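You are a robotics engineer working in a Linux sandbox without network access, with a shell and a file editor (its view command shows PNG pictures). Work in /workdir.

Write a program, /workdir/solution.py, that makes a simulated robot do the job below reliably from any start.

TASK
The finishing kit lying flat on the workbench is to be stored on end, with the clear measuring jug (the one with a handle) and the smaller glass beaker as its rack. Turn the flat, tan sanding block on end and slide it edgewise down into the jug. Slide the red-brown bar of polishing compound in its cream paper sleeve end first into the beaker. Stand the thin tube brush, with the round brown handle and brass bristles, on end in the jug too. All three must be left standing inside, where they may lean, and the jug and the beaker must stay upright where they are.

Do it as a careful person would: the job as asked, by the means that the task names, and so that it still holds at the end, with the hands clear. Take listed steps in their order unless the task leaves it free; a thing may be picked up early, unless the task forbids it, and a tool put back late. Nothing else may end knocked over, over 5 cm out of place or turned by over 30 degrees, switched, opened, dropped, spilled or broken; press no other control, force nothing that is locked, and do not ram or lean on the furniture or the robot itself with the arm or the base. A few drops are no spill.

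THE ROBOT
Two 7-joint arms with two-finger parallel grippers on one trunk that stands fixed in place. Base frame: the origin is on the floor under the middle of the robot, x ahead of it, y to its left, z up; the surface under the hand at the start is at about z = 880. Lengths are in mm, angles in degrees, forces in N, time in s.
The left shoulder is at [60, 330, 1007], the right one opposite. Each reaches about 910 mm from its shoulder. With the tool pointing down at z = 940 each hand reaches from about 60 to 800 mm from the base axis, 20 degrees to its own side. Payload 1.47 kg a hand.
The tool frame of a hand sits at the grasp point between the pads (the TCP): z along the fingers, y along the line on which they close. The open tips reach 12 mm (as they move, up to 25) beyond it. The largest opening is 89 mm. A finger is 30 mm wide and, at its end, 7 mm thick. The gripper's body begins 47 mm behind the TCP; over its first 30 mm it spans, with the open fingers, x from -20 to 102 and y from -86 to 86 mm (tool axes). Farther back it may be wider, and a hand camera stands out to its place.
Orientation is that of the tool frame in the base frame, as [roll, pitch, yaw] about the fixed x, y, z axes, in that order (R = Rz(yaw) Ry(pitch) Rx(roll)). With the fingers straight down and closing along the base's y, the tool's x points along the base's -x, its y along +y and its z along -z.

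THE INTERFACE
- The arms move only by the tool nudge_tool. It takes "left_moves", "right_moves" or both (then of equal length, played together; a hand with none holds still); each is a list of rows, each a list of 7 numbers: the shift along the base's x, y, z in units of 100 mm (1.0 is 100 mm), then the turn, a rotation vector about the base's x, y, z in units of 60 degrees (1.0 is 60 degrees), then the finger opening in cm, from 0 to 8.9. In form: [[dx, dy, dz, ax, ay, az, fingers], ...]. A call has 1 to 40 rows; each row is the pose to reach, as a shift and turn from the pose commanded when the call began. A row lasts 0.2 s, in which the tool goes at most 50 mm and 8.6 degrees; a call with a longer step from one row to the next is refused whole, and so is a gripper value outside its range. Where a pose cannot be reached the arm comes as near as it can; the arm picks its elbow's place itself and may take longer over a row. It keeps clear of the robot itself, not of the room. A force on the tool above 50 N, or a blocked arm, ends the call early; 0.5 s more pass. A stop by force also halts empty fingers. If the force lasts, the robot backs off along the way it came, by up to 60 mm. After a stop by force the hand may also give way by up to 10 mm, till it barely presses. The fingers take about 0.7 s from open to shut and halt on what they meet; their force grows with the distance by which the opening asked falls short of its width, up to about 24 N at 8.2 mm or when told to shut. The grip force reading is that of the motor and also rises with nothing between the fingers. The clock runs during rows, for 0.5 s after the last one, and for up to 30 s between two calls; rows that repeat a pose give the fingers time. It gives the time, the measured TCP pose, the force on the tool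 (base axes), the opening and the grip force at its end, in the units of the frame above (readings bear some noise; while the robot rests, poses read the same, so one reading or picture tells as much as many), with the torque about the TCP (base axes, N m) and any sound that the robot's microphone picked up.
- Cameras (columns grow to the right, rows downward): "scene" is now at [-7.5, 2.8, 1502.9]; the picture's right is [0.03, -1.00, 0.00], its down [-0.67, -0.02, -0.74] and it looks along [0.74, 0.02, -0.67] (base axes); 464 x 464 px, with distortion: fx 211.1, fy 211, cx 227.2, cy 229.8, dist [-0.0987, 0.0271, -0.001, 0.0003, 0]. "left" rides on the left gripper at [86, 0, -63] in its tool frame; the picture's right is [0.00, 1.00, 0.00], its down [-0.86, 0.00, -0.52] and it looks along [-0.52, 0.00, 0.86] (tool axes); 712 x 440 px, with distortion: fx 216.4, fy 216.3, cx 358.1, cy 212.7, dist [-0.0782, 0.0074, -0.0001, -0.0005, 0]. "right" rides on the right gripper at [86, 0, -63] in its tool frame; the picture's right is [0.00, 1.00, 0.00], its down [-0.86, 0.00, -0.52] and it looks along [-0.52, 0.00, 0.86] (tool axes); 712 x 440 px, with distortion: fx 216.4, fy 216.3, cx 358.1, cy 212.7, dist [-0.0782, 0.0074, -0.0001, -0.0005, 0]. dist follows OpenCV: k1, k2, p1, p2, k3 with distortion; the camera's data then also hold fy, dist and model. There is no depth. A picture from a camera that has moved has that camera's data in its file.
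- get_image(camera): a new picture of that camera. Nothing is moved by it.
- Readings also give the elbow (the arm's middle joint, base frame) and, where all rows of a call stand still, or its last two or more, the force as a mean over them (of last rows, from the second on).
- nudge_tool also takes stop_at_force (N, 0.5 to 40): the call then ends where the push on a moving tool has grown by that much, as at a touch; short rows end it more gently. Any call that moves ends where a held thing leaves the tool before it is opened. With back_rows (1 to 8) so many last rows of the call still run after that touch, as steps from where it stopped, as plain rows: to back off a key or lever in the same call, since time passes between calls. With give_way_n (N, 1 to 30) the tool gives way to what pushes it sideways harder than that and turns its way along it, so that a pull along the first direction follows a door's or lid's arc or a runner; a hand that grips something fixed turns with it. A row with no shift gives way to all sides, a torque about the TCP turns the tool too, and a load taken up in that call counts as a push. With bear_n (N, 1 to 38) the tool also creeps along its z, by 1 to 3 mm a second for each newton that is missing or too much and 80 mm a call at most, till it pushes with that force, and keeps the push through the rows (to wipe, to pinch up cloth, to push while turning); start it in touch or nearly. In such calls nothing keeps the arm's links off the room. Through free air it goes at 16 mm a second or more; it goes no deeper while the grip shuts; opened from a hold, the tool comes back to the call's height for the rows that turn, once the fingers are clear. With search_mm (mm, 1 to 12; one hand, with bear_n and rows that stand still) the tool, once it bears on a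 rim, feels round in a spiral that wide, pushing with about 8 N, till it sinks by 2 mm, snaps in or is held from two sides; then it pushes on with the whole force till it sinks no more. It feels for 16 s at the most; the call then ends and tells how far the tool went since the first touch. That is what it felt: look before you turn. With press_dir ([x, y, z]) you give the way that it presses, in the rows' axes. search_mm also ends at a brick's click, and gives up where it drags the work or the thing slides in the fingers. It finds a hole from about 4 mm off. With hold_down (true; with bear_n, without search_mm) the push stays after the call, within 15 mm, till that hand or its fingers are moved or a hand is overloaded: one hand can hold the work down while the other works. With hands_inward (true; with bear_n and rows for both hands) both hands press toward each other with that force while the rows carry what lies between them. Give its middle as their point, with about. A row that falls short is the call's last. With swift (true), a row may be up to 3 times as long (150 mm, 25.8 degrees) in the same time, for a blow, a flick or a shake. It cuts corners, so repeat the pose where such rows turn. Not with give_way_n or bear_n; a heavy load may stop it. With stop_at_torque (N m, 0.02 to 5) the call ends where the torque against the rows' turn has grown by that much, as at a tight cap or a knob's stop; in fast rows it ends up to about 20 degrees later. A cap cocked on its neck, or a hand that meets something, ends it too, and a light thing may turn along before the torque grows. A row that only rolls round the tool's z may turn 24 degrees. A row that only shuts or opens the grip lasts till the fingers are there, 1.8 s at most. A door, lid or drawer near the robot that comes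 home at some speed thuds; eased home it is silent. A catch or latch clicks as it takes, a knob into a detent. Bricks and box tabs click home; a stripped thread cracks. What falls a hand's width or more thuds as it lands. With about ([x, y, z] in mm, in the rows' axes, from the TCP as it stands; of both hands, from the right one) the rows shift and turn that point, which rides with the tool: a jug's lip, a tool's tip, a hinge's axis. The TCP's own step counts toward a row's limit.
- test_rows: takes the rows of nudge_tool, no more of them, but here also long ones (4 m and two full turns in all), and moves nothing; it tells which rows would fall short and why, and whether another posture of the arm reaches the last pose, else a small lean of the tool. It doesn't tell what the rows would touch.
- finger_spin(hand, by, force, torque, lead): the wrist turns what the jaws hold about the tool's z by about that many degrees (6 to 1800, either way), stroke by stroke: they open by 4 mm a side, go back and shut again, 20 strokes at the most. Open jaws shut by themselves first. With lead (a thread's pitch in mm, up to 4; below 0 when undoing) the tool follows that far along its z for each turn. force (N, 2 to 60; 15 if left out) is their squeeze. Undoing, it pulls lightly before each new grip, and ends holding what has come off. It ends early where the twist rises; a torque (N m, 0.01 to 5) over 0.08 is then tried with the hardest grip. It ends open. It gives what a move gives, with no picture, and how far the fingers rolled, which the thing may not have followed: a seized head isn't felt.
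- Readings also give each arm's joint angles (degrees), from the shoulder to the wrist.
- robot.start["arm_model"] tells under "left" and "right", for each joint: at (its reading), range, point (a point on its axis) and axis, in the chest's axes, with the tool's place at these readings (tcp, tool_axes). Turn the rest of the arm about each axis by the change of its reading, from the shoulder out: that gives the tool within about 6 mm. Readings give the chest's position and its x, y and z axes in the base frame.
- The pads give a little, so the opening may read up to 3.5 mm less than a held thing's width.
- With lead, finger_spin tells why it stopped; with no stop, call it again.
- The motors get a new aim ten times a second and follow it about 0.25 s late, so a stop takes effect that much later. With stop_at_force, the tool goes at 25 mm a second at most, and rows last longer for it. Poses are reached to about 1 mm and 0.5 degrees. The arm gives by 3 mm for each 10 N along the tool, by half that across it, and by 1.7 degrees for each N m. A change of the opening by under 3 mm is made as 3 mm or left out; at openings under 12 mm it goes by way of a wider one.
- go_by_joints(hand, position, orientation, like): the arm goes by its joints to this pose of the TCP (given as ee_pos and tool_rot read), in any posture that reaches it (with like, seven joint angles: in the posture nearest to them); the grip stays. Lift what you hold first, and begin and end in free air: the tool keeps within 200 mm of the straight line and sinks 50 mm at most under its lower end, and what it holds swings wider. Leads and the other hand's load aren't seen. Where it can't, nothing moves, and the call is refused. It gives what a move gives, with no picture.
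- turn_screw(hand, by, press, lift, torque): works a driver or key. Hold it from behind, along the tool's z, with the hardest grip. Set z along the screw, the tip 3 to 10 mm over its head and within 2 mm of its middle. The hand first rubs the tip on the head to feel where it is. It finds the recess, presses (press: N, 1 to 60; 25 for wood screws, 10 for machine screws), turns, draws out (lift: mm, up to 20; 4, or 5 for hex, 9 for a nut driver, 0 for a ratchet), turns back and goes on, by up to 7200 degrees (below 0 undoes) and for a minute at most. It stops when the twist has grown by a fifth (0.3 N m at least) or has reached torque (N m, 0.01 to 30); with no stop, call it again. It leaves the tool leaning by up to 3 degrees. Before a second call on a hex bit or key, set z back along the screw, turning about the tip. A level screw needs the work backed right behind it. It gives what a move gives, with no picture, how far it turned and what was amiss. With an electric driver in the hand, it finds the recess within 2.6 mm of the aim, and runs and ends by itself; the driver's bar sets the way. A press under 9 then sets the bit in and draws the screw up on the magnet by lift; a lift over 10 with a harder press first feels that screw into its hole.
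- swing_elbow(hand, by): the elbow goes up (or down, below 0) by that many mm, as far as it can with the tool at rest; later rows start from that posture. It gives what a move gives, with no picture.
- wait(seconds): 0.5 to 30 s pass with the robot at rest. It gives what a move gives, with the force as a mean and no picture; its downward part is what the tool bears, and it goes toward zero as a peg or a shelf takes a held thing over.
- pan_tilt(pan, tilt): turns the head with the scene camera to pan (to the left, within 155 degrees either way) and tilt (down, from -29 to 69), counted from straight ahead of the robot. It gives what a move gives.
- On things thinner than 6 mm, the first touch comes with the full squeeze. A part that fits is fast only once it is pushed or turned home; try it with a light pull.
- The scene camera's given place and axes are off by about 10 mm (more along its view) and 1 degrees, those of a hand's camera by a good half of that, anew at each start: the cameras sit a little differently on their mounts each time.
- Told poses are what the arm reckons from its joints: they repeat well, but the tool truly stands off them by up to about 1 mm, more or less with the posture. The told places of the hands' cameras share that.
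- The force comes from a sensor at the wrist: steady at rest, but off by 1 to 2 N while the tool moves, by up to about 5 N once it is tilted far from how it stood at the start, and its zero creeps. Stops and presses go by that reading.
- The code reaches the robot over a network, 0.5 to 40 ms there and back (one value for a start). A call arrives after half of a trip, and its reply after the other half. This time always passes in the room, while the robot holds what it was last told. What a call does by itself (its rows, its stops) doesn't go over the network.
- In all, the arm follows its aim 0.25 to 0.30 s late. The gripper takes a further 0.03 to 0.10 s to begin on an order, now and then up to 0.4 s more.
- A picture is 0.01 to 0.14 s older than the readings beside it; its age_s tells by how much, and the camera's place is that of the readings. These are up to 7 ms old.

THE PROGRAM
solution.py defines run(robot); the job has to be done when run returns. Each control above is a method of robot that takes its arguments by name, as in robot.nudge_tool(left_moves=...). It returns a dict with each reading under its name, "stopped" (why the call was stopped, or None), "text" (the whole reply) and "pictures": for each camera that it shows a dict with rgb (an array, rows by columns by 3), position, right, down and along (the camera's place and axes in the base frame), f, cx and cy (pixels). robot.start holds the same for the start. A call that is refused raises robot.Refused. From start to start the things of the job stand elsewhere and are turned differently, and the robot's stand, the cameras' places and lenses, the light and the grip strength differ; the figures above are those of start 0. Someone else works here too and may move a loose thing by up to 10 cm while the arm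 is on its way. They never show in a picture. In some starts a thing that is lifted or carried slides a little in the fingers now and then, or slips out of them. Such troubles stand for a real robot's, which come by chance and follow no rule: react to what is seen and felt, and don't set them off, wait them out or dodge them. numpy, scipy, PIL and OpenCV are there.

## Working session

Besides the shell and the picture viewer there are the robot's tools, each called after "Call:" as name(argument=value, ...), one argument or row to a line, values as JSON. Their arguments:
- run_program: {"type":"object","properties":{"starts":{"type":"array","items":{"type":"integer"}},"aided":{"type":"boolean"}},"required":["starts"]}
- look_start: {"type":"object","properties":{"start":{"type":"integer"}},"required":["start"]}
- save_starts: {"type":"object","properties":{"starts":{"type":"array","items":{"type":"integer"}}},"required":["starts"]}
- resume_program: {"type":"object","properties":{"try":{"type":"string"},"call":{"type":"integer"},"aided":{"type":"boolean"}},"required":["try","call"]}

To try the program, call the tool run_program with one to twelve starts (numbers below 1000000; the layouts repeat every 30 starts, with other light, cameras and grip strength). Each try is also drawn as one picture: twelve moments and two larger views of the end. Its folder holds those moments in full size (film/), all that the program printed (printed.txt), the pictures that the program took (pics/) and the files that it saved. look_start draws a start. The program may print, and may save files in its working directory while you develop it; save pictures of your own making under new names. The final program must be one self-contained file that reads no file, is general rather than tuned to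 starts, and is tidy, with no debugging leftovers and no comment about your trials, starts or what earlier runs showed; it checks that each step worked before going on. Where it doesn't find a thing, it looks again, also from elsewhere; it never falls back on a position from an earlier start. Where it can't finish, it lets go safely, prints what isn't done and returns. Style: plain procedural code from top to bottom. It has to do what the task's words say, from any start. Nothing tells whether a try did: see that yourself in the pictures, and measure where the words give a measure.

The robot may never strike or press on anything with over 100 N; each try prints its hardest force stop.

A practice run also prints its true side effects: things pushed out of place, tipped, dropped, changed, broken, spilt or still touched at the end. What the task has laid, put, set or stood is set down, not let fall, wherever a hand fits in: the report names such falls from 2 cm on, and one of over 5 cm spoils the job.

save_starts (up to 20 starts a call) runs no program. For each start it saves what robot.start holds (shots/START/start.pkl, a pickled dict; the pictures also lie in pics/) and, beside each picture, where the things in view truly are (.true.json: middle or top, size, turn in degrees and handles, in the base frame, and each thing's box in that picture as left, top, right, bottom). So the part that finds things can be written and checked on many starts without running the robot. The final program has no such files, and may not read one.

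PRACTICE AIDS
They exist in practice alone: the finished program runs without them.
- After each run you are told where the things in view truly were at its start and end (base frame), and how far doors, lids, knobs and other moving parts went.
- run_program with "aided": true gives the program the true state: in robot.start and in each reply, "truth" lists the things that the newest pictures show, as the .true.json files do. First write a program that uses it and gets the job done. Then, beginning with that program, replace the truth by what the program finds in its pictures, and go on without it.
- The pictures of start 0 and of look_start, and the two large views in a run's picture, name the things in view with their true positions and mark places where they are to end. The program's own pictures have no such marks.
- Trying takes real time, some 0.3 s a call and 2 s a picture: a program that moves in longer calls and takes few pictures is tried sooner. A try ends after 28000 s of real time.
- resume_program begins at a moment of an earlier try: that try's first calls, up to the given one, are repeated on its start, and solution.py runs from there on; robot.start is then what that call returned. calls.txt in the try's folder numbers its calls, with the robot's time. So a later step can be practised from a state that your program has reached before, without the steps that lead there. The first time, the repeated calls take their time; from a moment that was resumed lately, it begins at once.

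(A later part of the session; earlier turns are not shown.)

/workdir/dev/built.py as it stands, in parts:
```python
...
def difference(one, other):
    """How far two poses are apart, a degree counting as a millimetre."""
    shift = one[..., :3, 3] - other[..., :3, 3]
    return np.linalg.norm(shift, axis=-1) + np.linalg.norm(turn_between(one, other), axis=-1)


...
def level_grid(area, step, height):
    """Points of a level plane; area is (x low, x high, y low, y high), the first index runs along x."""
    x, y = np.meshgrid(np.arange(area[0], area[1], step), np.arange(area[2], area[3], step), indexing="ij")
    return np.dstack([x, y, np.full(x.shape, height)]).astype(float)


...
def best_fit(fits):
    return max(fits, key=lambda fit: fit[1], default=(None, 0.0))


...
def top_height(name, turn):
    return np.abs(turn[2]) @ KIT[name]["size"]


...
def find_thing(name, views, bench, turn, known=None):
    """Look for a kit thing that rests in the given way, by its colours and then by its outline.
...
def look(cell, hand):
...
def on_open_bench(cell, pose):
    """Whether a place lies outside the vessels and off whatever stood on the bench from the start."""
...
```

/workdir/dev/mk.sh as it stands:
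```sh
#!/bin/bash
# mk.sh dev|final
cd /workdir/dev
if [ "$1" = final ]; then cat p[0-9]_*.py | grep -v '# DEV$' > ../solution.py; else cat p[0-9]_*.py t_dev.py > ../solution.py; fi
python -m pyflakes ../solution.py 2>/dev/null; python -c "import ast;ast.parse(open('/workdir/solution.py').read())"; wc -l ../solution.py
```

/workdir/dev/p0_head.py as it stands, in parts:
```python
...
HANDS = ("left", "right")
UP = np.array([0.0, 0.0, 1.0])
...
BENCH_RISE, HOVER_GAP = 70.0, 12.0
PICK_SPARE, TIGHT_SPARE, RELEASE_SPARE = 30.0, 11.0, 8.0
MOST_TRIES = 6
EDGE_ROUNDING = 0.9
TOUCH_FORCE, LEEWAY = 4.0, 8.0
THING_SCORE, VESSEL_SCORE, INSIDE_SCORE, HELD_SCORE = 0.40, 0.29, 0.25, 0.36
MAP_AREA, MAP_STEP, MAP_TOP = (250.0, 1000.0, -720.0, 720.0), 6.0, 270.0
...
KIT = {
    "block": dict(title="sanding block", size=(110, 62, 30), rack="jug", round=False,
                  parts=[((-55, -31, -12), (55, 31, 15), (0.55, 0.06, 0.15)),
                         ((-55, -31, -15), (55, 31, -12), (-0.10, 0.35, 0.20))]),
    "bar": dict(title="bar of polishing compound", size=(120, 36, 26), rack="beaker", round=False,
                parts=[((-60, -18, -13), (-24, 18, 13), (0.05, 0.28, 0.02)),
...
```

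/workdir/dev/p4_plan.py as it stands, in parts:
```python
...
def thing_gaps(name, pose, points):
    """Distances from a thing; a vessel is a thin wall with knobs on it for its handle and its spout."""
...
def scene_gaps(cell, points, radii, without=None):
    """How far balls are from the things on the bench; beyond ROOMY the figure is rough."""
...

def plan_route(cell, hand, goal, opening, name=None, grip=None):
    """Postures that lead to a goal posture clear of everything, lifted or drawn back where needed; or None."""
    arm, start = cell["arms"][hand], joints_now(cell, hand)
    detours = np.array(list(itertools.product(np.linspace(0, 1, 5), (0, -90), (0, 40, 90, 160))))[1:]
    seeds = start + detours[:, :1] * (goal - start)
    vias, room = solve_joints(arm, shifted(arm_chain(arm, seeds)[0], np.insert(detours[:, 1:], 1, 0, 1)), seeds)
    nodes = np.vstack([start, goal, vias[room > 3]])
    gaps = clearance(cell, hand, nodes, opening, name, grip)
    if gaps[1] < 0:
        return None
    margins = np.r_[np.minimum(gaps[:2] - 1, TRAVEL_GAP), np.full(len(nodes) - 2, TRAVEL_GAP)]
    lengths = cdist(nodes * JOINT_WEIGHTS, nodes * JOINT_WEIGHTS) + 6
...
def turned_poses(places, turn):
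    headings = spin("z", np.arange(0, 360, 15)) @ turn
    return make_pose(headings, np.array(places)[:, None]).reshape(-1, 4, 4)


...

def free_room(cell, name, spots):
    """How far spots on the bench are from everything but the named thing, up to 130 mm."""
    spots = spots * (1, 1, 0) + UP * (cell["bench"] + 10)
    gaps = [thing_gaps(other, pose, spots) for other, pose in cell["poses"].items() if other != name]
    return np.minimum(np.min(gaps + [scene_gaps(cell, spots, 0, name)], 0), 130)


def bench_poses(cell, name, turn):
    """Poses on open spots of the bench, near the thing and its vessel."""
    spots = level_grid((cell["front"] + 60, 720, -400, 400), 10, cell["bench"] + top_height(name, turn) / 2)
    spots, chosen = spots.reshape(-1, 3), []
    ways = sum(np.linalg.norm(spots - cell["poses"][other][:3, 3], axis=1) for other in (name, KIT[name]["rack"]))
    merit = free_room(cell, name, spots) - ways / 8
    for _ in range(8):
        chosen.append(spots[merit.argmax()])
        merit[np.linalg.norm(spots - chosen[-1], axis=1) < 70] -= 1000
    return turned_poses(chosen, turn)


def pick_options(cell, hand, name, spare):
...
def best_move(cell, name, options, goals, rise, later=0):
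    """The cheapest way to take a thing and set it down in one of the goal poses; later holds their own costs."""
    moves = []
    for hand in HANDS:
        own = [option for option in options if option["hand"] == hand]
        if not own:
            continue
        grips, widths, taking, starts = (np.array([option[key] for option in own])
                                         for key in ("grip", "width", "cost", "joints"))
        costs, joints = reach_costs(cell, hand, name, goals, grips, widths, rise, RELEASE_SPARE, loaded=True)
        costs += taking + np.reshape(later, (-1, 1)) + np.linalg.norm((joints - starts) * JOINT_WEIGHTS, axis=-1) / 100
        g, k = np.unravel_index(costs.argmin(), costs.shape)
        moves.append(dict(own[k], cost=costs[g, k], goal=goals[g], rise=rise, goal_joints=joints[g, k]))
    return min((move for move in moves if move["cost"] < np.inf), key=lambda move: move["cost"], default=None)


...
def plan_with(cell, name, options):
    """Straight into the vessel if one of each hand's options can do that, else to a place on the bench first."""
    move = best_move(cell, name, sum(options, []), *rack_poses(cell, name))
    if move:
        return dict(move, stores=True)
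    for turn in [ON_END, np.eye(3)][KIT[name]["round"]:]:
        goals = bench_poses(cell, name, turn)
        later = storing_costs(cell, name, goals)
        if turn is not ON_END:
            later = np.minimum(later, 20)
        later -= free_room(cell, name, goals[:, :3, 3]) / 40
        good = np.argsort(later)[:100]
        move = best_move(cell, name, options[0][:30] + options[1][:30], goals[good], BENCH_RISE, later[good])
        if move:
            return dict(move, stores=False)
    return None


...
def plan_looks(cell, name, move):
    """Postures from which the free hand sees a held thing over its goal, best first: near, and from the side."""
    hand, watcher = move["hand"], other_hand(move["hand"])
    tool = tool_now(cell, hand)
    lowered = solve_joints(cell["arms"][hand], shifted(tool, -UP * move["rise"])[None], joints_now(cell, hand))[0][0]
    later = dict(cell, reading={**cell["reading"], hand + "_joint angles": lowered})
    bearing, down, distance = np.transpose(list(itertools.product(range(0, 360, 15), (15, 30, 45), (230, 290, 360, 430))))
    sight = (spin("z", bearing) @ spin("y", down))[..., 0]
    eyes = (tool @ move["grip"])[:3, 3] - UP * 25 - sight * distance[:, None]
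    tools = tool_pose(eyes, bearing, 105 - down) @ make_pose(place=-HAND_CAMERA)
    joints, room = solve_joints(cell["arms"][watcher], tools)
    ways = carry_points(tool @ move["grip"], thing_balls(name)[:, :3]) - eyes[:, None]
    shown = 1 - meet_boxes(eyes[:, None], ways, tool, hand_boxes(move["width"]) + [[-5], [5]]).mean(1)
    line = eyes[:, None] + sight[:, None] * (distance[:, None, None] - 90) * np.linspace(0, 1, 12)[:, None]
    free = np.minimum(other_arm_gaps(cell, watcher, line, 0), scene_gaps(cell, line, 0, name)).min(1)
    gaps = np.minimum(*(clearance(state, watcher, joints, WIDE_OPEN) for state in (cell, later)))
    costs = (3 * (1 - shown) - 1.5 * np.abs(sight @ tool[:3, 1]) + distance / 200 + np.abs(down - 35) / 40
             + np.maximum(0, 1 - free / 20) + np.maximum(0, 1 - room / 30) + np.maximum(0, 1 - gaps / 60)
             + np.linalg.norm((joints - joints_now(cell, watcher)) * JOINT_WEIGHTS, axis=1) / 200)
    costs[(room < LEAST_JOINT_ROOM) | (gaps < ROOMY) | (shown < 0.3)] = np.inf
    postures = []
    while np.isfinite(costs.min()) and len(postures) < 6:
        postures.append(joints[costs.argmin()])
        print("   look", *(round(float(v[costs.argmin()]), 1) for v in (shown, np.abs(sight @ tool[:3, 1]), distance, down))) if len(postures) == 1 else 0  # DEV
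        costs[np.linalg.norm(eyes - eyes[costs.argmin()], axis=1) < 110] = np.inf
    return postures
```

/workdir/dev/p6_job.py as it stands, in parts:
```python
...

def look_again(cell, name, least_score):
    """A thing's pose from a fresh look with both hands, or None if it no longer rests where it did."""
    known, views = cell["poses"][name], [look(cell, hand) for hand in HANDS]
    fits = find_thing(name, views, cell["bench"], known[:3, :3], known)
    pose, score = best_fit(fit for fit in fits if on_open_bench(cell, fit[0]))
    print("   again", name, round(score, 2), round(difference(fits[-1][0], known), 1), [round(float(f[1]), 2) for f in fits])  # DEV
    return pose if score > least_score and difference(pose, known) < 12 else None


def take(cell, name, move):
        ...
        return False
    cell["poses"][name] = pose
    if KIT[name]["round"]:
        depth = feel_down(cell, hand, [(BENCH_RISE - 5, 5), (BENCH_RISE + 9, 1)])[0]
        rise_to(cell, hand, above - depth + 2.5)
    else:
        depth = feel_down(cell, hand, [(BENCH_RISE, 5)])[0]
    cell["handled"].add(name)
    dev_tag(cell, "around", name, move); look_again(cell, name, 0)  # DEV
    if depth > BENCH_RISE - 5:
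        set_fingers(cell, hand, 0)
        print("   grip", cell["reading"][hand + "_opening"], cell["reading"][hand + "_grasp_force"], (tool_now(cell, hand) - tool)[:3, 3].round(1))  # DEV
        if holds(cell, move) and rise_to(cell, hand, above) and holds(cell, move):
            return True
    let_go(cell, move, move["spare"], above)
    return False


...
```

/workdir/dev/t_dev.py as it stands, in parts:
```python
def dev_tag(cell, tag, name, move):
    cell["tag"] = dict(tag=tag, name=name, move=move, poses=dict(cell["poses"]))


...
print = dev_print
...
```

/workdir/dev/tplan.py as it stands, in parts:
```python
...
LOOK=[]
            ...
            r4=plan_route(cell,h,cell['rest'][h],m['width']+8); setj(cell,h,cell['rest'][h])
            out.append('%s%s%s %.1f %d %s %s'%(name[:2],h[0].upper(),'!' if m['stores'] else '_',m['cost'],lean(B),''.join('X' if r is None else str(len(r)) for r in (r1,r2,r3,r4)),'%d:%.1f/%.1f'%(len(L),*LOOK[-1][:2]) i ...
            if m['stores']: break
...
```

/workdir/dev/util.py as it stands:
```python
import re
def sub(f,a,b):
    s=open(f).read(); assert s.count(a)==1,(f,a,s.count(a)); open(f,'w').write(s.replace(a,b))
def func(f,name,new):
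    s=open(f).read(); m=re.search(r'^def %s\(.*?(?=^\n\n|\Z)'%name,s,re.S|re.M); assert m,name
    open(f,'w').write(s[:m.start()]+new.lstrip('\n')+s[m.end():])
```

View /workdir/runs/009_start89/film.png

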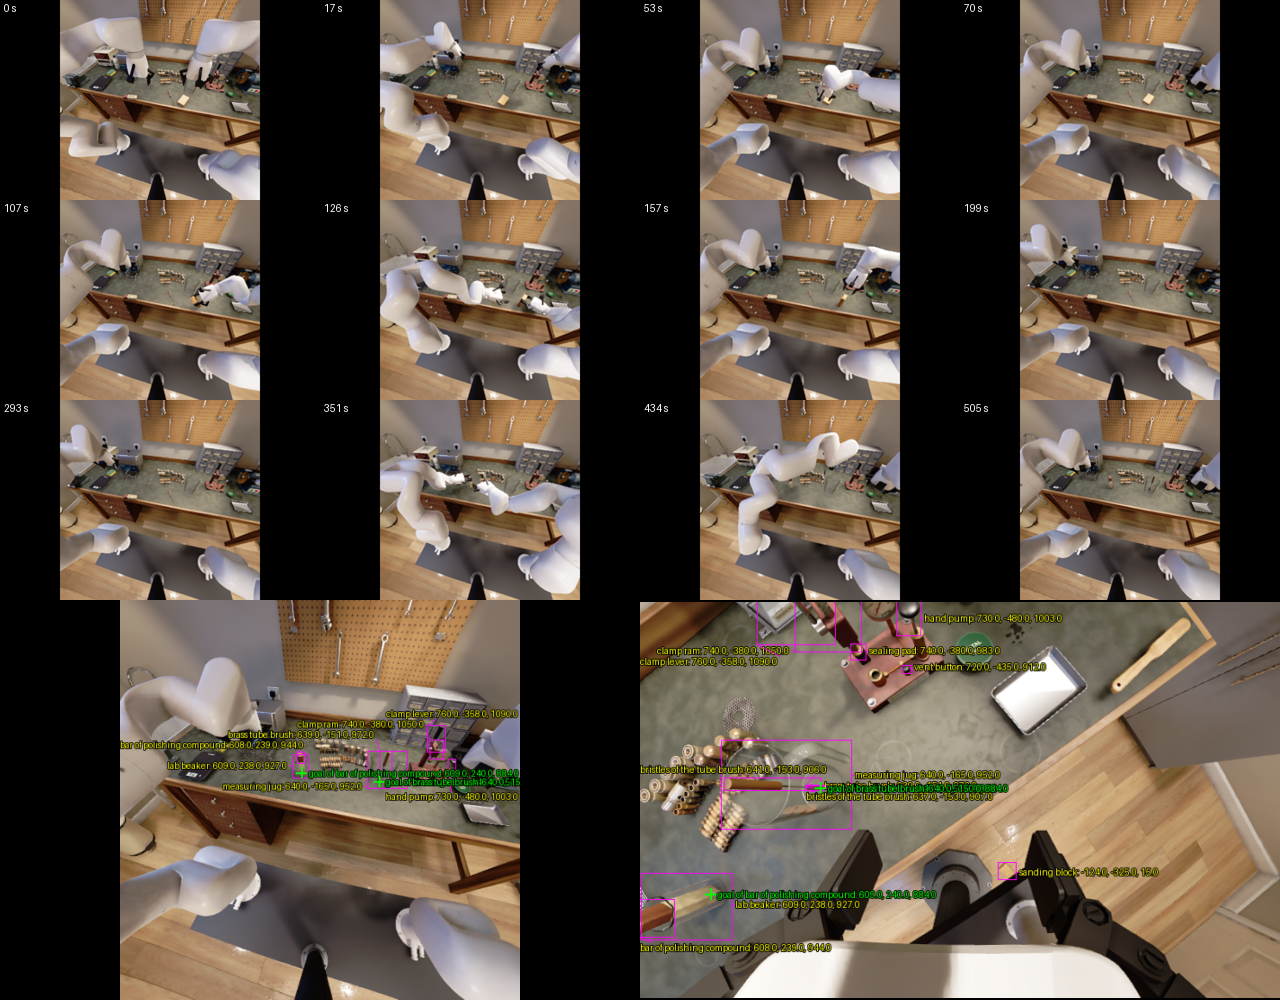

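```bash
cd /workdir/dev; python - <<'E'
from util import *
func('p4_plan.py','free_room','''
def spot_costs(cell, name, spots):
    """Costs for setting a thing down near other things, and more so near the bench's edge."""
    spots = spots * (1, 1, 0) + UP * (cell["bench"] + 10)
    gaps = [thing_gaps(other, pose, spots) for other, pose in cell["poses"].items() if other != name]
    room = np.min(gaps + [scene_gaps(cell, spots, 0, name)], 0)
    return np.maximum(0, 110 - room) / 40 + np.maximum(0, 150 + cell["front"] - spots[:, 0]) / 25
''')
func('p4_plan.py','bench_poses','''
def bench_poses(cell, name, turn):
    """Poses on open spots of the bench, near the thing and its vessel."""
    spots = level_grid((cell["front"] + 50, 680, -460, 461), 10, cell["bench"] + top_height(name, turn) / 2)
    spots, chosen = spots.reshape(-1, 3), []
    ways = sum(np.linalg.norm(spots - cell["poses"][other][:3, 3], axis=1) for other in (name, KIT[name]["rack"]))
    costs = spot_costs(cell, name, spots) + ways / 300
    for _ in range(12):
        chosen.append(spots[costs.argmin()])
        costs[np.linalg.norm(spots - chosen[-1], axis=1) < 60] += 100
    return turned_poses(chosen, turn)
''')
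sub('p4_plan.py','later -= free_room(cell, name, goals[:, :3, 3]) / 40','later += spot_costs(cell, name, goals[:, :3, 3])')
sub('p4_plan.py','good = np.argsort(later)[:100]','good = np.argsort(later)[:140]')
sub('p4_plan.py','(0, -90), (0, 40, 90, 160))','(0, -90), (0, 30, 60, 100, 160))')
sub('p0_head.py','MOST_TRIES = 6','MOST_TRIES = 8')
sub('p0_head.py','THING_SCORE, VESSEL_SCORE, INSIDE_SCORE, HELD_SCORE = 0.40, 0.29, 0.25, 0.36','THING_SCORE, VESSEL_SCORE, INSIDE_SCORE, HELD_SCORE, BETWEEN_SCORE = 0.40, 0.29, 0.25, 0.36, 0.2')
func('p6_job.py','look_again','''
def look_again(cell, name, least_score):
    """A thing's pose from a fresh look with both hands, or None if it no longer rests where it did."""
    known, views = cell["poses"][name], [look(cell, hand) for hand in HANDS]
    *others, (pose, score) = find_thing(name, views, cell["bench"], known[:3, :3], known)
    elsewhere = best_fit(fit for fit in others if on_open_bench(cell, fit[0]))[1]
    print("   again", name, round(score, 2), round(difference(pose, known), 1), round(elsewhere, 2))  # DEV
    return pose if score > max(least_score, 0.85 * elsewhere) and difference(pose, known) < 10 else None
''')
sub('p6_job.py','''    dev_tag(cell, "around", name, move); look_again(cell, name, 0)  # DEV
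    if depth > BENCH_RISE - 5:
''','''    dev_tag(cell, "around", name, move)  # DEV
    if depth > BENCH_RISE - 5 and look_again(cell, name, BETWEEN_SCORE) is not None:
''')
sub('tplan.py',"'%d:%.1f/%.1f'%(len(L),*LOOK[-1][:2]) if L else 'BLIND'))","('' if L else 'BLIND')+('' if m['stores'] else '%d,%d/%d'%(m['goal'][0,3]-cell['front'],m['goal'][1,3],cell['front']))))")
E
python -c "import data"; python tplan.py $(seq 0 14) > /tmp/o1 2>&1 & python tplan.py $(seq 15 29) > /tmp/o2 2>&1; wait; cat /tmp/o1 /tmp/o2 | sed 's/  */ /g'
```

```text
0 blR_ 4.1 -59 1111 150,-360/422 | blR! 3.6 9 1211 | baL! 3.6 89 1211 | brL! 2.5 89 1211 
1 blR_ 4.7 -40 1211 150,-390/520 | blR! 4.0 19 1211 | baL! 3.7 89 1211 | brR! 2.3 89 1211 
2 blR_ 5.2 59 1211 150,-360/472 | blR! 4.0 20 1211 | baL! 3.7 89 1211 | brL! 3.0 -89 1211 
3 blR_ 4.3 89 1211 150,-350/472 | blR! 3.8 19 1211 | baL! 3.8 89 1211 | brL! 2.8 -89 1211 
4 blR_ 3.9 -59 1111 150,-400/422 | blR! 3.0 -9 1211 | baL! 3.7 -80 1211 | brR! 4.5 -100 2211 
5 blR_ 4.5 89 1211 150,-310/522 | blR! 3.9 19 1211 | baL! 3.6 89 1211 | brR! 2.3 -89 1211 
6 blR_ 4.7 89 1211 150,-310/522 | blR! 3.9 19 1211 | baL! 3.8 -80 1211 | brL! 3.5 89 1211 
7 blL_ 6.8 89 1X22 150,-240/526 | blR! 3.5 9 1211 | baL! 3.5 89 1211 | brL! 2.7 -89 1211 
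8 blR_ 3.5 89 1211 150,-360/472 | blR! 3.0 9 1211 | baL_ 3.3 0 1111 150,320/472 | baL! 3.5 89 1211 | brR! 2.7 89 1211 
9 blR_ 4.9 89 1211 160,-330/472 | blR! 4.1 19 1211 | baL! 3.7 -80 1211 | brL! 6.5 100 1211 
10 blR_ 3.8 80 1211 150,-350/422 | blR! 3.2 9 1211 | baL! 3.8 -80 1211 | brR! 2.5 -89 1211 
11 blR_ 3.6 89 1111 150,-100/424 | blR! 3.0 9 1211 | baL! 3.4 89 1211 | brL! 3.6 89 1211 
12 blR_ 4.4 80 1111 150,-400/478 | blR! 3.7 9 1211 | baL! 3.7 89 1211 | brL! 5.3 -80 1211 
13 blR_ 3.4 89 2312 150,-340/472 | blR! 2.4 0 1211 | baL! 3.6 89 1211 | brL! 3.5 89 1211 
14 blR_ 4.4 89 1212 150,-300/472 | blR! 4.0 19 1211 | baL! 3.7 89 1211 | brL! 2.5 -89 1211 
15 blR_ 3.6 89 1211 150,-360/472 | blR! 3.1 9 1211 | baL! 3.5 89 1211 | brL! 2.6 -89 1311 
16 blR_ 5.5 89 1211 150,-340/526 | blR! 4.8 19 1211 | baL! 4.7 -80 1211 | brL! 3.7 89 1211 
17 blR_ 6.2 89 1211 150,-350/526 | blR! 5.7 29 1211 | baL! 4.0 80 1211 | brL! 3.0 89 1211 
18 blR_ 4.2 89 1211 150,-460/472 | blR! 3.2 9 1211 | baL! 3.4 89 1211 | brR! 2.4 -89 1211 
19 blR_ 4.3 89 1211 150,-390/522 | blR! 3.6 9 1211 | baL! 3.6 89 1211 | brL! 3.1 -89 1211 
20 blR_ 3.8 89 1211 150,-400/472 | blR! 3.2 9 1211 | baL! 7.5 89 1211 | brL! 3.0 89 1211 
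21 blR_ 5.9 89 1211 150,-350/522 | blR! 5.3 29 1211 | baL! 3.7 89 1211 | brL! 2.7 -89 1211 
22 blR_ 4.6 89 1112 150,-300/472 | blR! 4.0 19 1211 | baL! 3.8 -80 1211 | brL! 2.5 89 1211 
23 blR_ 4.4 89 1211 150,-320/522 | blR! 3.7 19 1211 | baL! 3.7 89 1211 | brL! 4.8 -100 2211 
24 blR_ 3.8 -39 1221 150,-410/472 | blR! 2.9 9 1211 | baL! 3.8 -80 1211 | brR! 2.5 -89 1211 
25 blR_ 4.4 89 1211 150,-360/472 | blR! 3.7 19 1211 | baL! 3.6 89 1211 | brR! 2.4 -89 1211 
26 blR_ 5.8 89 1111 150,-400/522 | blR! 5.1 19 1211 | baL_ 4.4 89 1211 150,460/522 | baL! 2.8 20 1211 | brR! 4.2 -100 1111 
27 blR_ 4.6 -50 1111 150,-380/472 | blR! 4.0 20 1211 | baL! 3.6 89 1211 | brL! 2.7 -89 1211 
28 blR_ 3.1 89 1211 150,-400/424 | blR! 2.4 0 1211 | baL! 3.7 89 1211 | brL! 3.1 -89 1211 
29 blR_ 3.9 80 1211 150,-350/422 | blR! 3.2 9 1211 | baL! 3.7 89 1211 | brR! 2.6 89 2211 
```

```bash
cd /workdir/dev; python - <<'E'
from util import *
sub('p4_plan.py','(0, -90), (0, 30, 60, 100, 160))','(0, -90), (0, 30, 60, 100, 160, 230))')
sub('p4_plan.py','''def plan_route(''','''def with_posture(cell, hand, joints):
    """The cell as it would be with an arm in another posture."""
    return dict(cell, reading={**cell["reading"], hand + "_joint angles": joints})


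def plan_route(''')
sub('p4_plan.py','''    later = dict(cell, reading={**cell["reading"], hand + "_joint angles": lowered})
''','''    later = with_posture(cell, hand, lowered)
''')
sub('p4_plan.py','''        g, k = np.unravel_index(costs.argmin(), costs.shape)
        moves.append(dict(own[k], cost=costs[g, k], goal=goals[g], rise=rise, goal_joints=joints[g, k]))
    return min((move for move in moves if move["cost"] < np.inf), key=lambda move: move["cost"], default=None)
''','''        moves += [dict(own[k], cost=costs[g, k], goal=goals[g], rise=rise, goal_joints=joints[g, k])
                  for g, k in enumerate(costs.argmin(1)) if costs[g, k] < np.inf]
    for move in sorted(moves, key=lambda move: move["cost"])[:12]:
        lifted = with_posture(cell, move["hand"], move["joints"])
        if plan_route(lifted, move["hand"], move["goal_joints"], move["width"], name, move["grip"]) is not None:
            return move
    return None
''')
E
time python tplan.py 7 13 26; ./mk.sh dev
```

```text
7 blL_ 6.9 -59 1311 150,-300/526 | blR! 3.5 9 1211  | baL! 3.5 89 1211  | brL! 2.7 -89 1211 
13 blR_ 3.4 89 2312 150,-340/472 | blR! 2.4 0 1211  | baL! 3.6 89 1211  | brL! 3.5 89 1211 
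26 blR_ 5.8 89 1111 150,-400/522 | blR! 5.1 19 1211  | baL_ 4.4 89 1211 150,460/522 | baL! 2.8 20 1211  | brR! 4.2 -100 1111 
1431 ../solution.py
real	0m31.089s
user	0m37.305s
sys	0m0.280s
```

Call:
run_program(
  starts=[97,116,119,98,110,111,107,94],
)

```text
start 97: the program ran to its end; ended at 337 s after 236 calls; force stops 0; side effects: none; picture: runs/010_start97/film.png
truly, at the start (base frame, mm): sanding block middle [575.0, 121.0, 895.0], turned 99.0 degrees; jug top [637.0, -85.0, 884.0], turned 103.0 degrees; bar of polishing compound middle [555.0, 490.0, 893.0], turned 44.0 degrees; beaker top [558.0, 321.0, 884.0], turned -142.0 degrees; brass tube brush middle [659.0, 189.0, 887.0], turned 76.0 degrees; lab beaker middle [559.0, 322.0, 927.0], turned -142.0 degrees; measuring jug middle [634.0, -71.0, 952.0], turned 103.0 degrees
truly, at the end (base frame, mm): sanding block middle [637.0, -84.0, 939.0], turned 110.0 degrees; jug top [637.0, -85.0, 884.0], turned 103.0 degrees; bar of polishing compound middle [558.0, 321.0, 944.0], turned 37.0 degrees; beaker top [558.0, 321.0, 884.0], turned -142.0 degrees; brass tube brush middle [620.0, -60.0, 972.0], turned 116.0 degrees; lab beaker middle [559.0, 322.0, 927.0], turned -142.0 degrees; measuring jug middle [634.0, -71.0, 952.0], turned 103.0 degrees; steel parts tray middle [640.0, -580.0, 891.0], turned -86.0 degrees; clamp ram middle [840.0, -330.0, 1050.0], slid to 0.0 (shut 0.0, open 32.0); hand pump middle [830.0, -430.0, 1003.0], slid to -0.0 (shut 0.0, open 40.0); clamp lever middle [860.0, -308.0, 1090.0], turned to 0.0 degrees (shut 0.0, open 90.0); bristles of the tube brush middle [616.0, -59.0, 907.0], slid to -0.0 (shut 0.0, open 3.0); bristles of the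 tube brush middle [620.0, -57.0, 907.0], slid to -0.0 (shut 0.0, open 3.0)
truly, parts that move: clamp ram slides from 0 (shut) to 32 (open) mm: 0 at the start, 0 to 0 on the way, 0 at the end; clamp lever turns from 0 (shut) to 90 (open) degrees: 0 at the start, 0 to 0 on the way, 0 at the end; sealing pad slides from 0 (shut) to 13 (open) mm: -0 at the start, -0 to -0 on the way, -0 at the end; bristles of the tube brush slides from 0 (shut) to 3 (open) mm: -0 at the start, -0 to -0 on the way, -0 at the end; hand pump slides from 0 (shut) to 40 (open) mm: -0 at the start, -0 to -0 on the way, -0 at the end; vent button slides from 0 (shut) to 4 (open) mm: -0 at the start, -0 to -0 on the way, -0 at the end; gauge needle turns from 0 (shut) to 275 (open) degrees: -0 at the start, -0 to -0 on the way, -0 at the end; brass wire wheel turns from 0 (shut) to 360 (open) degrees: 0 at the start, 0 to 0 on the way, 0 at the end

start 116: the program ran to its end; ended at 446 s after 326 calls; force stops 0; side effects: none; picture: runs/010_start116/film.png
truly, at the start (base frame, mm): sanding block middle [602.0, -240.0, 895.0], turned 49.0 degrees; jug top [740.0, -200.0, 884.0], turned -90.0 degrees; bar of polishing compound middle [678.0, 114.0, 893.0], turned -68.0 degrees; beaker top [695.0, 256.0, 884.0], turned -25.0 degrees; brass tube brush middle [614.0, -12.0, 887.0], turned 163.0 degrees; bristles of the tube brush middle [552.0, 10.0, 889.0], slid to -0.0 (shut 0.0, open 3.0); bristles of the tube brush middle [551.0, 6.0, 889.0], slid to -0.0 (shut 0.0, open 3.0); bristles of the tube brush middle [551.0, 6.0, 885.0], slid to -0.0 (shut 0.0, open 3.0); steel parts tray middle [640.0, -680.0, 891.0], turned -86.0 degrees; lab beaker middle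 [693.0, 257.0, 927.0], turned -25.0 degrees
truly, at the end (base frame, mm): sanding block middle [740.0, -199.0, 939.0], turned 97.0 degrees; jug top [740.0, -200.0, 884.0], turned -90.0 degrees; bar of polishing compound middle [695.0, 256.0, 944.0], turned 95.0 degrees; beaker top [695.0, 256.0, 884.0], turned -25.0 degrees; brass tube brush middle [749.0, -231.0, 972.0], turned -130.0 degrees; lab beaker middle [693.0, 257.0, 927.0], turned -25.0 degrees; measuring jug middle [740.0, -215.0, 952.0], turned -90.0 degrees; bristles of the tube brush middle [746.0, -230.0, 906.0], slid to -0.0 (shut 0.0, open 3.0); bristles of the tube brush middle [748.0, -234.0, 907.0], slid to -0.0 (shut 0.0, open 3.0); clamp ram middle [840.0, -430.0, 1050.0], slid to 0.0 (shut 0.0, open 32.0); clamp lever middle [860.0, -408.0, 1090.0], turned to 0.0 degrees (shut 0.0, open 90.0); parts scale tare button middle [554.0, 695.0, 899.0], slid to -0.0 (shut 0.0, open 2.0)
truly, parts that move: bristles of the tube brush slides from 0 (shut) to 3 (open) mm: -0 at the start, -0 to -0 on the way, -0 at the end; clamp ram slides from 0 (shut) to 32 (open) mm: 0 at the start, 0 to 0 on the way, 0 at the end; hand pump slides from 0 (shut) to 40 (open) mm: -0 at the start, -0 to -0 on the way, -0 at the end; clamp lever turns from 0 (shut) to 90 (open) degrees: 0 at the start, 0 to 0 on the way, 0 at the end; sealing pad slides from 0 (shut) to 13 (open) mm: -0 at the start, -0 to -0 on the way, -0 at the end; vent button slides from 0 (shut) to 4 (open) mm: -0 at the start, -0 to -0 on the way, -0 at the end; cleaner timer turns from 0 (shut) to 270 (open) degrees: 0 at the start, 0 to 0 on the way, 0 at the end; gauge needle turns from 0 (shut) to 275 (open) degrees: -0 at the start,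 -0 to -0 on the way, -0 at the end

start 119: the program ran to its end; ended at 335 s after 231 calls; force stops 0; side effects: none; picture: runs/010_start119/film.png
truly, at the start (base frame, mm): sanding block middle [488.0, -98.0, 895.0], turned -25.0 degrees; jug top [640.0, -150.0, 884.0], turned -90.0 degrees; bar of polishing compound middle [418.0, 380.0, 893.0], turned 96.0 degrees; beaker top [609.0, 240.0, 884.0], turned 80.0 degrees; brass tube brush middle [501.0, 13.0, 887.0], turned -156.0 degrees; bristles of the tube brush middle [440.0, -12.0, 889.0], slid to -0.0 (shut 0.0, open 3.0); bristles of the tube brush middle [442.0, -16.0, 889.0], slid to -0.0 (shut 0.0, open 3.0); bristles of the tube brush middle [440.0, -12.0, 885.0], slid to -0.0 (shut 0.0, open 3.0); lab beaker middle [609.0, 238.0, 927.0], turned 80.0 degrees; measuring jug middle [640.0, -165.0, 952.0], turned -90.0 degrees; threaded pipe nipple middle [688.0, 148.0, 886.0], turned -77.0 degrees; threaded pipe nipple middle [693.0, 136.0, 886.0], turned -77.0 degrees; threaded pipe nipple middle [699.0, 124.0, 886.0], turned -77.0 degrees; threaded pipe nipple middle [702.0, 110.0, 886.0], turned -81.0 degrees; threaded pipe nipple middle [703.0, 97.0, 886.0], turned -81.0 degrees; threaded pipe nipple middle [709.0, 85.0, 886.0], turned -79.0 degrees
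truly, at the end (base frame, mm): sanding block middle [640.0, -150.0, 939.0], turned 60.0 degrees; jug top [640.0, -150.0, 884.0], turned -90.0 degrees; bar of polishing compound middle [609.0, 237.0, 944.0], turned -93.0 degrees; beaker top [609.0, 240.0, 884.0], turned 80.0 degrees; brass tube brush middle [622.0, -123.0, 972.0], turned 104.0 degrees; lab beaker middle [609.0, 238.0, 927.0], turned 80.0 degrees; clamp ram middle [740.0, -380.0, 1050.0], slid to 0.0 (shut 0.0, open 32.0); clamp lever middle [760.0, -358.0, 1090.0], turned to 0.0 degrees (shut 0.0, open 90.0); sealing pad middle [740.0, -380.0, 983.0], slid to -0.0 (shut 0.0, open 13.0); hand pump middle [730.0, -480.0, 1003.0], slid to -0.0 (shut 0.0, open 40.0); measuring jug middle [640.0, -165.0, 952.0], turned -90.0 degrees; vent button middle [720.0, -435.0, 912.0], slid to -0.0 (shut 0.0, open 4.0); bristles of the tube brush middle [620.0, -125.0, 906.0], slid to -0.0 (shut 0.0, open 3.0); bristles of the tube brush middle [620.0, -120.0, 907.0], slid to -0.0 (shut 0.0, open 3.0); bristles of the tube brush middle [624.0, -120.0, 906.0], slid to -0.0 (shut 0.0, open 3.0); steel parts tray middle [540.0, -630.0, 891.0], turned -86.0 degrees
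truly, parts that move: bristles of the tube brush slides from 0 (shut) to 3 (open) mm: -0 at the start, -0 to -0 on the way, -0 at the end; clamp lever turns from 0 (shut) to 90 (open) degrees: 0 at the start, 0 to 0 on the way, 0 at the end; clamp ram slides from 0 (shut) to 32 (open) mm: 0 at the start, 0 to 0 on the way, 0 at the end; sealing pad slides from 0 (shut) to 13 (open) mm: -0 at the start, -0 to -0 on the way, -0 at the end; hand pump slides from 0 (shut) to 40 (open) mm: -0 at the start, -0 to -0 on the way, -0 at the end; vent button slides from 0 (shut) to 4 (open) mm: -0 at the start, -0 to -0 on the way, -0 at the end; cleaner timer turns from 0 (shut) to 270 (open) degrees: 0 at the start, 0 to 0 on the way, 0 at the end; gauge needle turns from 0 (shut) to 275 (open) degrees: -0 at the start, -0 to -0 on the way, -0 at the end

start 98: the program ran to its end; ended at 427 s after 297 calls; force stops 0; side effects: none; picture: runs/010_start98/film.png
truly, at the start (base frame, mm): sanding block middle [571.0, -371.0, 895.0], turned -148.0 degrees; jug top [645.0, -197.0, 884.0], turned -12.0 degrees; bar of polishing compound middle [592.0, 318.0, 893.0], turned -59.0 degrees; beaker top [664.0, 187.0, 884.0], turned -112.0 degrees; brass tube brush middle [530.0, 12.0, 887.0], turned -24.0 degrees; steel parts tray middle [590.0, -680.0, 891.0], turned -86.0 degrees; lab beaker middle [665.0, 189.0, 927.0], turned -112.0 degrees; bristles of the tube brush middle [589.0, -16.0, 889.0], slid to -0.0 (shut 0.0, open 3.0); bristles of the tube brush middle [589.0, -16.0, 885.0], slid to -0.0 (shut 0.0, open 3.0)
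truly, at the end (base frame, mm): sanding block middle [646.0, -199.0, 939.0], turned 14.0 degrees; jug top [645.0, -197.0, 884.0], turned -12.0 degrees; bar of polishing compound middle [664.0, 187.0, 944.0], turned 67.0 degrees; beaker top [664.0, 187.0, 884.0], turned -112.0 degrees; brass tube brush middle [627.0, -171.0, 972.0], turned 74.0 degrees; measuring jug middle [659.0, -200.0, 952.0], turned -12.0 degrees; bristles of the tube brush middle [626.0, -174.0, 906.0], slid to -0.0 (shut 0.0, open 3.0); bristles of the tube brush middle [625.0, -170.0, 906.0], slid to -0.0 (shut 0.0, open 3.0); bristles of the tube brush middle [629.0, -168.0, 907.0], slid to -0.0 (shut 0.0, open 3.0); lab beaker middle [665.0, 189.0, 927.0], turned -112.0 degrees; clamp ram middle [790.0, -430.0, 1050.0], slid to 0.0 (shut 0.0, open 32.0); clamp lever middle [810.0, -408.0, 1090.0], turned to 0.0 degrees (shut 0.0, open 90.0); sealing pad middle [790.0, -430.0, 983.0], slid to -0.0 (shut 0.0, open 13.0); hand pump middle [780.0, -530.0, 1003.0], slid to -0.0 (shut 0.0, open 40.0); parts scale tare button middle [504.0, 695.0, 899.0], slid to -0.0 (shut 0.0, open 2.0); wire basket middle [762.0, 480.0, 926.0], turned -90.0 degrees
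truly, parts that move: bristles of the tube brush slides from 0 (shut) to 3 (open) mm: -0 at the start, -0 to -0 on the way, -0 at the end; hand pump slides from 0 (shut) to 40 (open) mm: -0 at the start, -0 to -0 on the way, -0 at the end; clamp ram slides from 0 (shut) to 32 (open) mm: 0 at the start, 0 to 0 on the way, 0 at the end; clamp lever turns from 0 (shut) to 90 (open) degrees: 0 at the start, 0 to 0 on the way, 0 at the end; sealing pad slides from 0 (shut) to 13 (open) mm: -0 at the start, -0 to -0 on the way, -0 at the end; vent button slides from 0 (shut) to 4 (open) mm: -0 at the start, -0 to -0 on the way, -0 at the end; cleaner timer turns from 0 (shut) to 270 (open) degrees: 0 at the start, 0 to 0 on the way, 0 at the end; gauge needle turns from 0 (shut) to 275 (open) degrees: -0 at the start, -0 to -0 on the way, -0 at the end

start 110: the program ran to its end; ended at 576 s after 395 calls; force stops 0; side effects: none; picture: runs/010_start110/film.png
truly, at the start (base frame, mm): sanding block middle [475.0, -59.0, 895.0], turned -92.0 degrees; jug top [656.0, -190.0, 884.0], turned -88.0 degrees; bar of polishing compound middle [569.0, 142.0, 893.0], turned 116.0 degrees; beaker top [667.0, 242.0, 884.0], turned -77.0 degrees; brass tube brush middle [489.0, 133.0, 887.0], turned -96.0 degrees; bristles of the tube brush middle [480.0, 68.0, 889.0], slid to -0.0 (shut 0.0, open 3.0); bristles of the tube brush middle [484.0, 68.0, 889.0], slid to -0.0 (shut 0.0, open 3.0); measuring jug middle [656.0, -205.0, 952.0], turned -88.0 degrees; lab beaker middle [667.0, 244.0, 927.0], turned -77.0 degrees
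truly, at the end (base frame, mm): sanding block middle [656.0, -191.0, 939.0], turned -82.0 degrees; jug top [656.0, -190.0, 884.0], turned -88.0 degrees; bar of polishing compound middle [665.0, 240.0, 944.0], turned 128.0 degrees; beaker top [667.0, 242.0, 884.0], turned -77.0 degrees; brass tube brush middle [657.0, -144.0, 970.0], turned -67.0 degrees; measuring jug middle [657.0, -205.0, 952.0], turned -88.0 degrees; lab beaker middle [667.0, 244.0, 927.0], turned -77.0 degrees; clamp ram middle [790.0, -380.0, 1050.0], slid to 0.0 (shut 0.0, open 32.0); clamp lever middle [810.0, -358.0, 1090.0], turned to 0.0 degrees (shut 0.0, open 90.0); bristles of the tube brush middle [661.0, -158.0, 906.0], slid to -0.0 (shut 0.0, open 3.0); hand pump middle [780.0, -480.0, 1003.0], slid to -0.0 (shut 0.0, open 40.0); sealing pad middle [790.0, -380.0, 983.0], slid to -0.0 (shut 0.0, open 13.0); bristles of the tube brush middle [665.0, -157.0, 906.0], slid to -0.0 (shut 0.0, open 3.0); steel parts tray middle [590.0, -630.0, 891.0], turned -86.0 degrees; vent button middle [770.0, -435.0, 912.0], slid to -0.0 (shut 0.0, open 4.0)
truly, parts that move: bristles of the tube brush slides from 0 (shut) to 3 (open) mm: -0 at the start, -0 to -0 on the way, -0 at the end; clamp lever turns from 0 (shut) to 90 (open) degrees: 0 at the start, 0 to 0 on the way, 0 at the end; clamp ram slides from 0 (shut) to 32 (open) mm: 0 at the start, 0 to 0 on the way, 0 at the end; sealing pad slides from 0 (shut) to 13 (open) mm: -0 at the start, -0 to -0 on the way, -0 at the end; hand pump slides from 0 (shut) to 40 (open) mm: -0 at the start, -0 to -0 on the way, -0 at the end; vent button slides from 0 (shut) to 4 (open) mm: -0 at the start, -0 to -0 on the way, -0 at the end; cleaner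 timer turns from 0 (shut) to 270 (open) degrees: 0 at the start, 0 to 0 on the way, 0 at the end; gauge needle turns from 0 (shut) to 275 (open) degrees: -0 at the start, -0 to -0 on the way, -0 at the end

start 111: the program ran to its end; ended at 420 s after 298 calls; force stops 0; side effects: none; picture: runs/010_start111/film.png
truly, at the start (base frame, mm): sanding block middle [561.0, -109.0, 895.0], turned -36.0 degrees; jug top [740.0, -150.0, 884.0], turned -90.0 degrees; bar of polishing compound middle [579.0, 116.0, 893.0], turned -85.0 degrees; beaker top [705.0, 297.0, 884.0], turned 110.0 degrees; brass tube brush middle [696.0, 108.0, 887.0], turned -73.0 degrees; steel parts tray middle [640.0, -630.0, 891.0], turned -86.0 degrees; lab beaker middle [706.0, 295.0, 927.0], turned 110.0 degrees; bristles of the tube brush middle [713.0, 45.0, 889.0], slid to -0.0 (shut 0.0, open 3.0); bristles of the tube brush middle [713.0, 45.0, 885.0], slid to -0.0 (shut 0.0, open 3.0); wire brush middle [570.0, -880.0, 900.0], turned -84.0 degrees; lid of the wax tin middle [780.0, -570.0, 900.0], turned -90.0 degrees
truly, at the end (base frame, mm): sanding block middle [741.0, -148.0, 939.0], turned 95.0 degrees; jug top [740.0, -150.0, 884.0], turned -90.0 degrees; bar of polishing compound middle [704.0, 296.0, 944.0], turned -79.0 degrees; beaker top [705.0, 297.0, 884.0], turned 110.0 degrees; brass tube brush middle [746.0, -182.0, 972.0], turned -48.0 degrees; lab beaker middle [706.0, 295.0, 927.0], turned 110.0 degrees; clamp ram middle [840.0, -380.0, 1050.0], slid to 0.0 (shut 0.0, open 32.0); measuring jug middle [740.0, -165.0, 952.0], turned -90.0 degrees; clamp lever middle [860.0, -358.0, 1090.0], turned to 0.0 degrees (shut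 0.0, open 90.0); steel parts tray middle [640.0, -630.0, 891.0], turned -86.0 degrees; bristles of the tube brush middle [743.0, -183.0, 906.0], slid to -0.0 (shut 0.0, open 3.0); bristles of the tube brush middle [747.0, -185.0, 907.0], slid to -0.0 (shut 0.0, open 3.0); hand pump middle [830.0, -480.0, 1003.0], slid to -0.0 (shut 0.0, open 40.0)
truly, parts that move: bristles of the tube brush slides from 0 (shut) to 3 (open) mm: -0 at the start, -0 to -0 on the way, -0 at the end; hand pump slides from 0 (shut) to 40 (open) mm: -0 at the start, -0 to -0 on the way, -0 at the end; clamp ram slides from 0 (shut) to 32 (open) mm: 0 at the start, 0 to 0 on the way, 0 at the end; clamp lever turns from 0 (shut) to 90 (open) degrees: 0 at the start, 0 to 0 on the way, 0 at the end; sealing pad slides from 0 (shut) to 13 (open) mm: -0 at the start, -0 to -0 on the way, -0 at the end; vent button slides from 0 (shut) to 4 (open) mm: -0 at the start, -0 to -0 on the way, -0 at the end; gauge needle turns from 0 (shut) to 275 (open) degrees: -0 at the start, -0 to -0 on the way, -0 at the end; cleaner timer turns from 0 (shut) to 270 (open) degrees: 0 at the start, 0 to 0 on the way, 0 at the end

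start 107: the program ran to its end; ended at 1496 s after 1024 calls; force stops 0; side effects: none; picture: runs/010_start107/film.png
truly, at the start (base frame, mm): sanding block middle [580.0, -292.0, 895.0], turned 150.0 degrees; jug top [740.0, -150.0, 884.0], turned -90.0 degrees; bar of polishing compound middle [654.0, 208.0, 893.0], turned -94.0 degrees; beaker top [740.0, 200.0, 884.0], turned -90.0 degrees; brass tube brush middle [585.0, 69.0, 887.0], turned 154.0 degrees; bristles of the tube brush middle [525.0, 96.0, 889.0], slid to -0.0 (shut 0.0, open 3.0); bristles of the tube brush middle [527.0, 100.0, 889.0], slid to -0.0 (shut 0.0, open 3.0); lab beaker middle [740.0, 202.0, 927.0], turned -90.0 degrees
truly, at the end (base frame, mm): sanding block middle [742.0, -149.0, 939.0], turned 95.0 degrees; jug top [740.0, -150.0, 884.0], turned -90.0 degrees; bar of polishing compound middle [611.0, 187.0, 893.0], turned -105.0 degrees; beaker top [740.0, 200.0, 884.0], turned -90.0 degrees; brass tube brush middle [585.0, 69.0, 887.0], turned 154.0 degrees; bristles of the tube brush middle [527.0, 100.0, 889.0], slid to -0.0 (shut 0.0, open 3.0); bristles of the tube brush middle [525.0, 96.0, 889.0], slid to -0.0 (shut 0.0, open 3.0); bristles of the tube brush middle [527.0, 100.0, 885.0], slid to -0.0 (shut 0.0, open 3.0); bristles of the tube brush middle [525.0, 96.0, 885.0], slid to -0.0 (shut 0.0, open 3.0); clamp ram middle [840.0, -380.0, 1050.0], slid to 0.0 (shut 0.0, open 32.0); lab beaker middle [740.0, 202.0, 927.0], turned -90.0 degrees; measuring jug middle [740.0, -165.0, 952.0], turned -90.0 degrees; clamp lever middle [860.0, -358.0, 1090.0], turned to 0.0 degrees (shut 0.0, open 90.0); steel parts tray middle [640.0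, -630.0, 891.0], turned -86.0 degrees; hand pump middle [830.0, -480.0, 1003.0], slid to -0.0 (shut 0.0, open 40.0)
truly, parts that move: bristles of the tube brush slides from 0 (shut) to 3 (open) mm: -0 at the start, -0 to -0 on the way, -0 at the end; clamp ram slides from 0 (shut) to 32 (open) mm: 0 at the start, 0 to 0 on the way, 0 at the end; clamp lever turns from 0 (shut) to 90 (open) degrees: 0 at the start, 0 to 0 on the way, 0 at the end; sealing pad slides from 0 (shut) to 13 (open) mm: -0 at the start, -0 to -0 on the way, -0 at the end; hand pump slides from 0 (shut) to 40 (open) mm: -0 at the start, -0 to -0 on the way, -0 at the end; vent button slides from 0 (shut) to 4 (open) mm: -0 at the start, -0 to -0 on the way, -0 at the end; gauge needle turns from 0 (shut) to 275 (open) degrees: -0 at the start, -0 to -0 on the way, -0 at the end; brass wire wheel turns from 0 (shut) to 360 (open) degrees: 0 at the start, 0 to 0 on the way, 0 at the end

start 94: the program ran to its end; ended at 635 s after 430 calls; force stops 0; side effects: none; picture: runs/010_start94/film.png
truly, at the start (base frame, mm): sanding block middle [503.0, -224.0, 895.0], turned 20.0 degrees; jug top [640.0, -200.0, 884.0], turned -90.0 degrees; bar of polishing compound middle [446.0, 51.0, 893.0], turned 161.0 degrees; beaker top [568.0, 108.0, 884.0], turned 179.0 degrees; brass tube brush middle [472.0, -106.0, 887.0], turned 175.0 degrees; lab beaker middle [570.0, 108.0, 927.0], turned 179.0 degrees; measuring jug middle [640.0, -215.0, 952.0], turned -90.0 degrees; bristles of the tube brush middle [407.0, -103.0, 889.0], slid to -0.0 (shut 0.0, open 3.0); bristles of the tube brush middle [407.0, -99.0, 889.0], slid to -0.0 (shut 0.0, open 3.0); bristles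 of the tube brush middle [407.0, -99.0, 885.0], slid to -0.0 (shut 0.0, open 3.0); clamp lever middle [760.0, -408.0, 1090.0], turned to 0.0 degrees (shut 0.0, open 90.0); clamp ram middle [740.0, -430.0, 1050.0], slid to 0.0 (shut 0.0, open 32.0); threaded pipe nipple middle [688.0, 97.0, 886.0], turned -77.0 degrees; threaded pipe nipple middle [693.0, 85.0, 886.0], turned -77.0 degrees; sealing pad middle [740.0, -430.0, 983.0], slid to -0.0 (shut 0.0, open 13.0); threaded pipe nipple middle [699.0, 74.0, 886.0], turned -77.0 degrees
truly, at the end (base frame, mm): sanding block middle [641.0, -200.0, 939.0], turned -107.0 degrees; jug top [640.0, -200.0, 884.0], turned -90.0 degrees; bar of polishing compound middle [568.0, 107.0, 944.0], turned -15.0 degrees; beaker top [568.0, 108.0, 884.0], turned 179.0 degrees; brass tube brush middle [629.0, -171.0, 972.0], turned -75.0 degrees; clamp ram middle [740.0, -430.0, 1050.0], slid to 0.0 (shut 0.0, open 32.0); measuring jug middle [640.0, -215.0, 952.0], turned -90.0 degrees; clamp lever middle [760.0, -408.0, 1090.0], turned to 0.0 degrees (shut 0.0, open 90.0); sealing pad middle [740.0, -430.0, 983.0], slid to -0.0 (shut 0.0, open 13.0); bristles of the tube brush middle [627.0, -173.0, 907.0], slid to -0.0 (shut 0.0, open 3.0); lab beaker middle [570.0, 108.0, 927.0], turned 179.0 degrees; bristles of the tube brush middle [628.0, -169.0, 906.0], slid to -0.0 (shut 0.0, open 3.0); bristles of the tube brush middle [632.0, -170.0, 906.0], slid to -0.0 (shut 0.0, open 3.0); hand pump middle [730.0, -530.0, 1003.0], slid to -0.0 (shut 0.0, open 40.0); wire basket middle [712.0, 480.0, 926.0], turned -90.0 degrees; vent button middle [720.0, -485.0, 912.0], slid to -0.0 (shut 0.0, open 4.0)
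truly, parts that move: bristles of the tube brush slides from 0 (shut) to 3 (open) mm: -0 at the start, -0 to -0 on the way, -0 at the end; clamp lever turns from 0 (shut) to 90 (open) degrees: 0 at the start, 0 to 0 on the way, 0 at the end; clamp ram slides from 0 (shut) to 32 (open) mm: 0 at the start, 0 to 0 on the way, 0 at the end; sealing pad slides from 0 (shut) to 13 (open) mm: -0 at the start, -0 to -0 on the way, -0 at the end; hand pump slides from 0 (shut) to 40 (open) mm: -0 at the start, -0 to -0 on the way, -0 at the end; cleaner timer turns from 0 (shut) to 270 (open) degrees: 0 at the start, 0 to 0 on the way, 0 at the end; vent button slides from 0 (shut) to 4 (open) mm: -0 at the start, -0 to -0 on the way, -0 at the end; parts scale tare button slides from 0 (shut) to 2 (open) mm: -0 at the start, -0 to -0 on the way, -0 at the end
```

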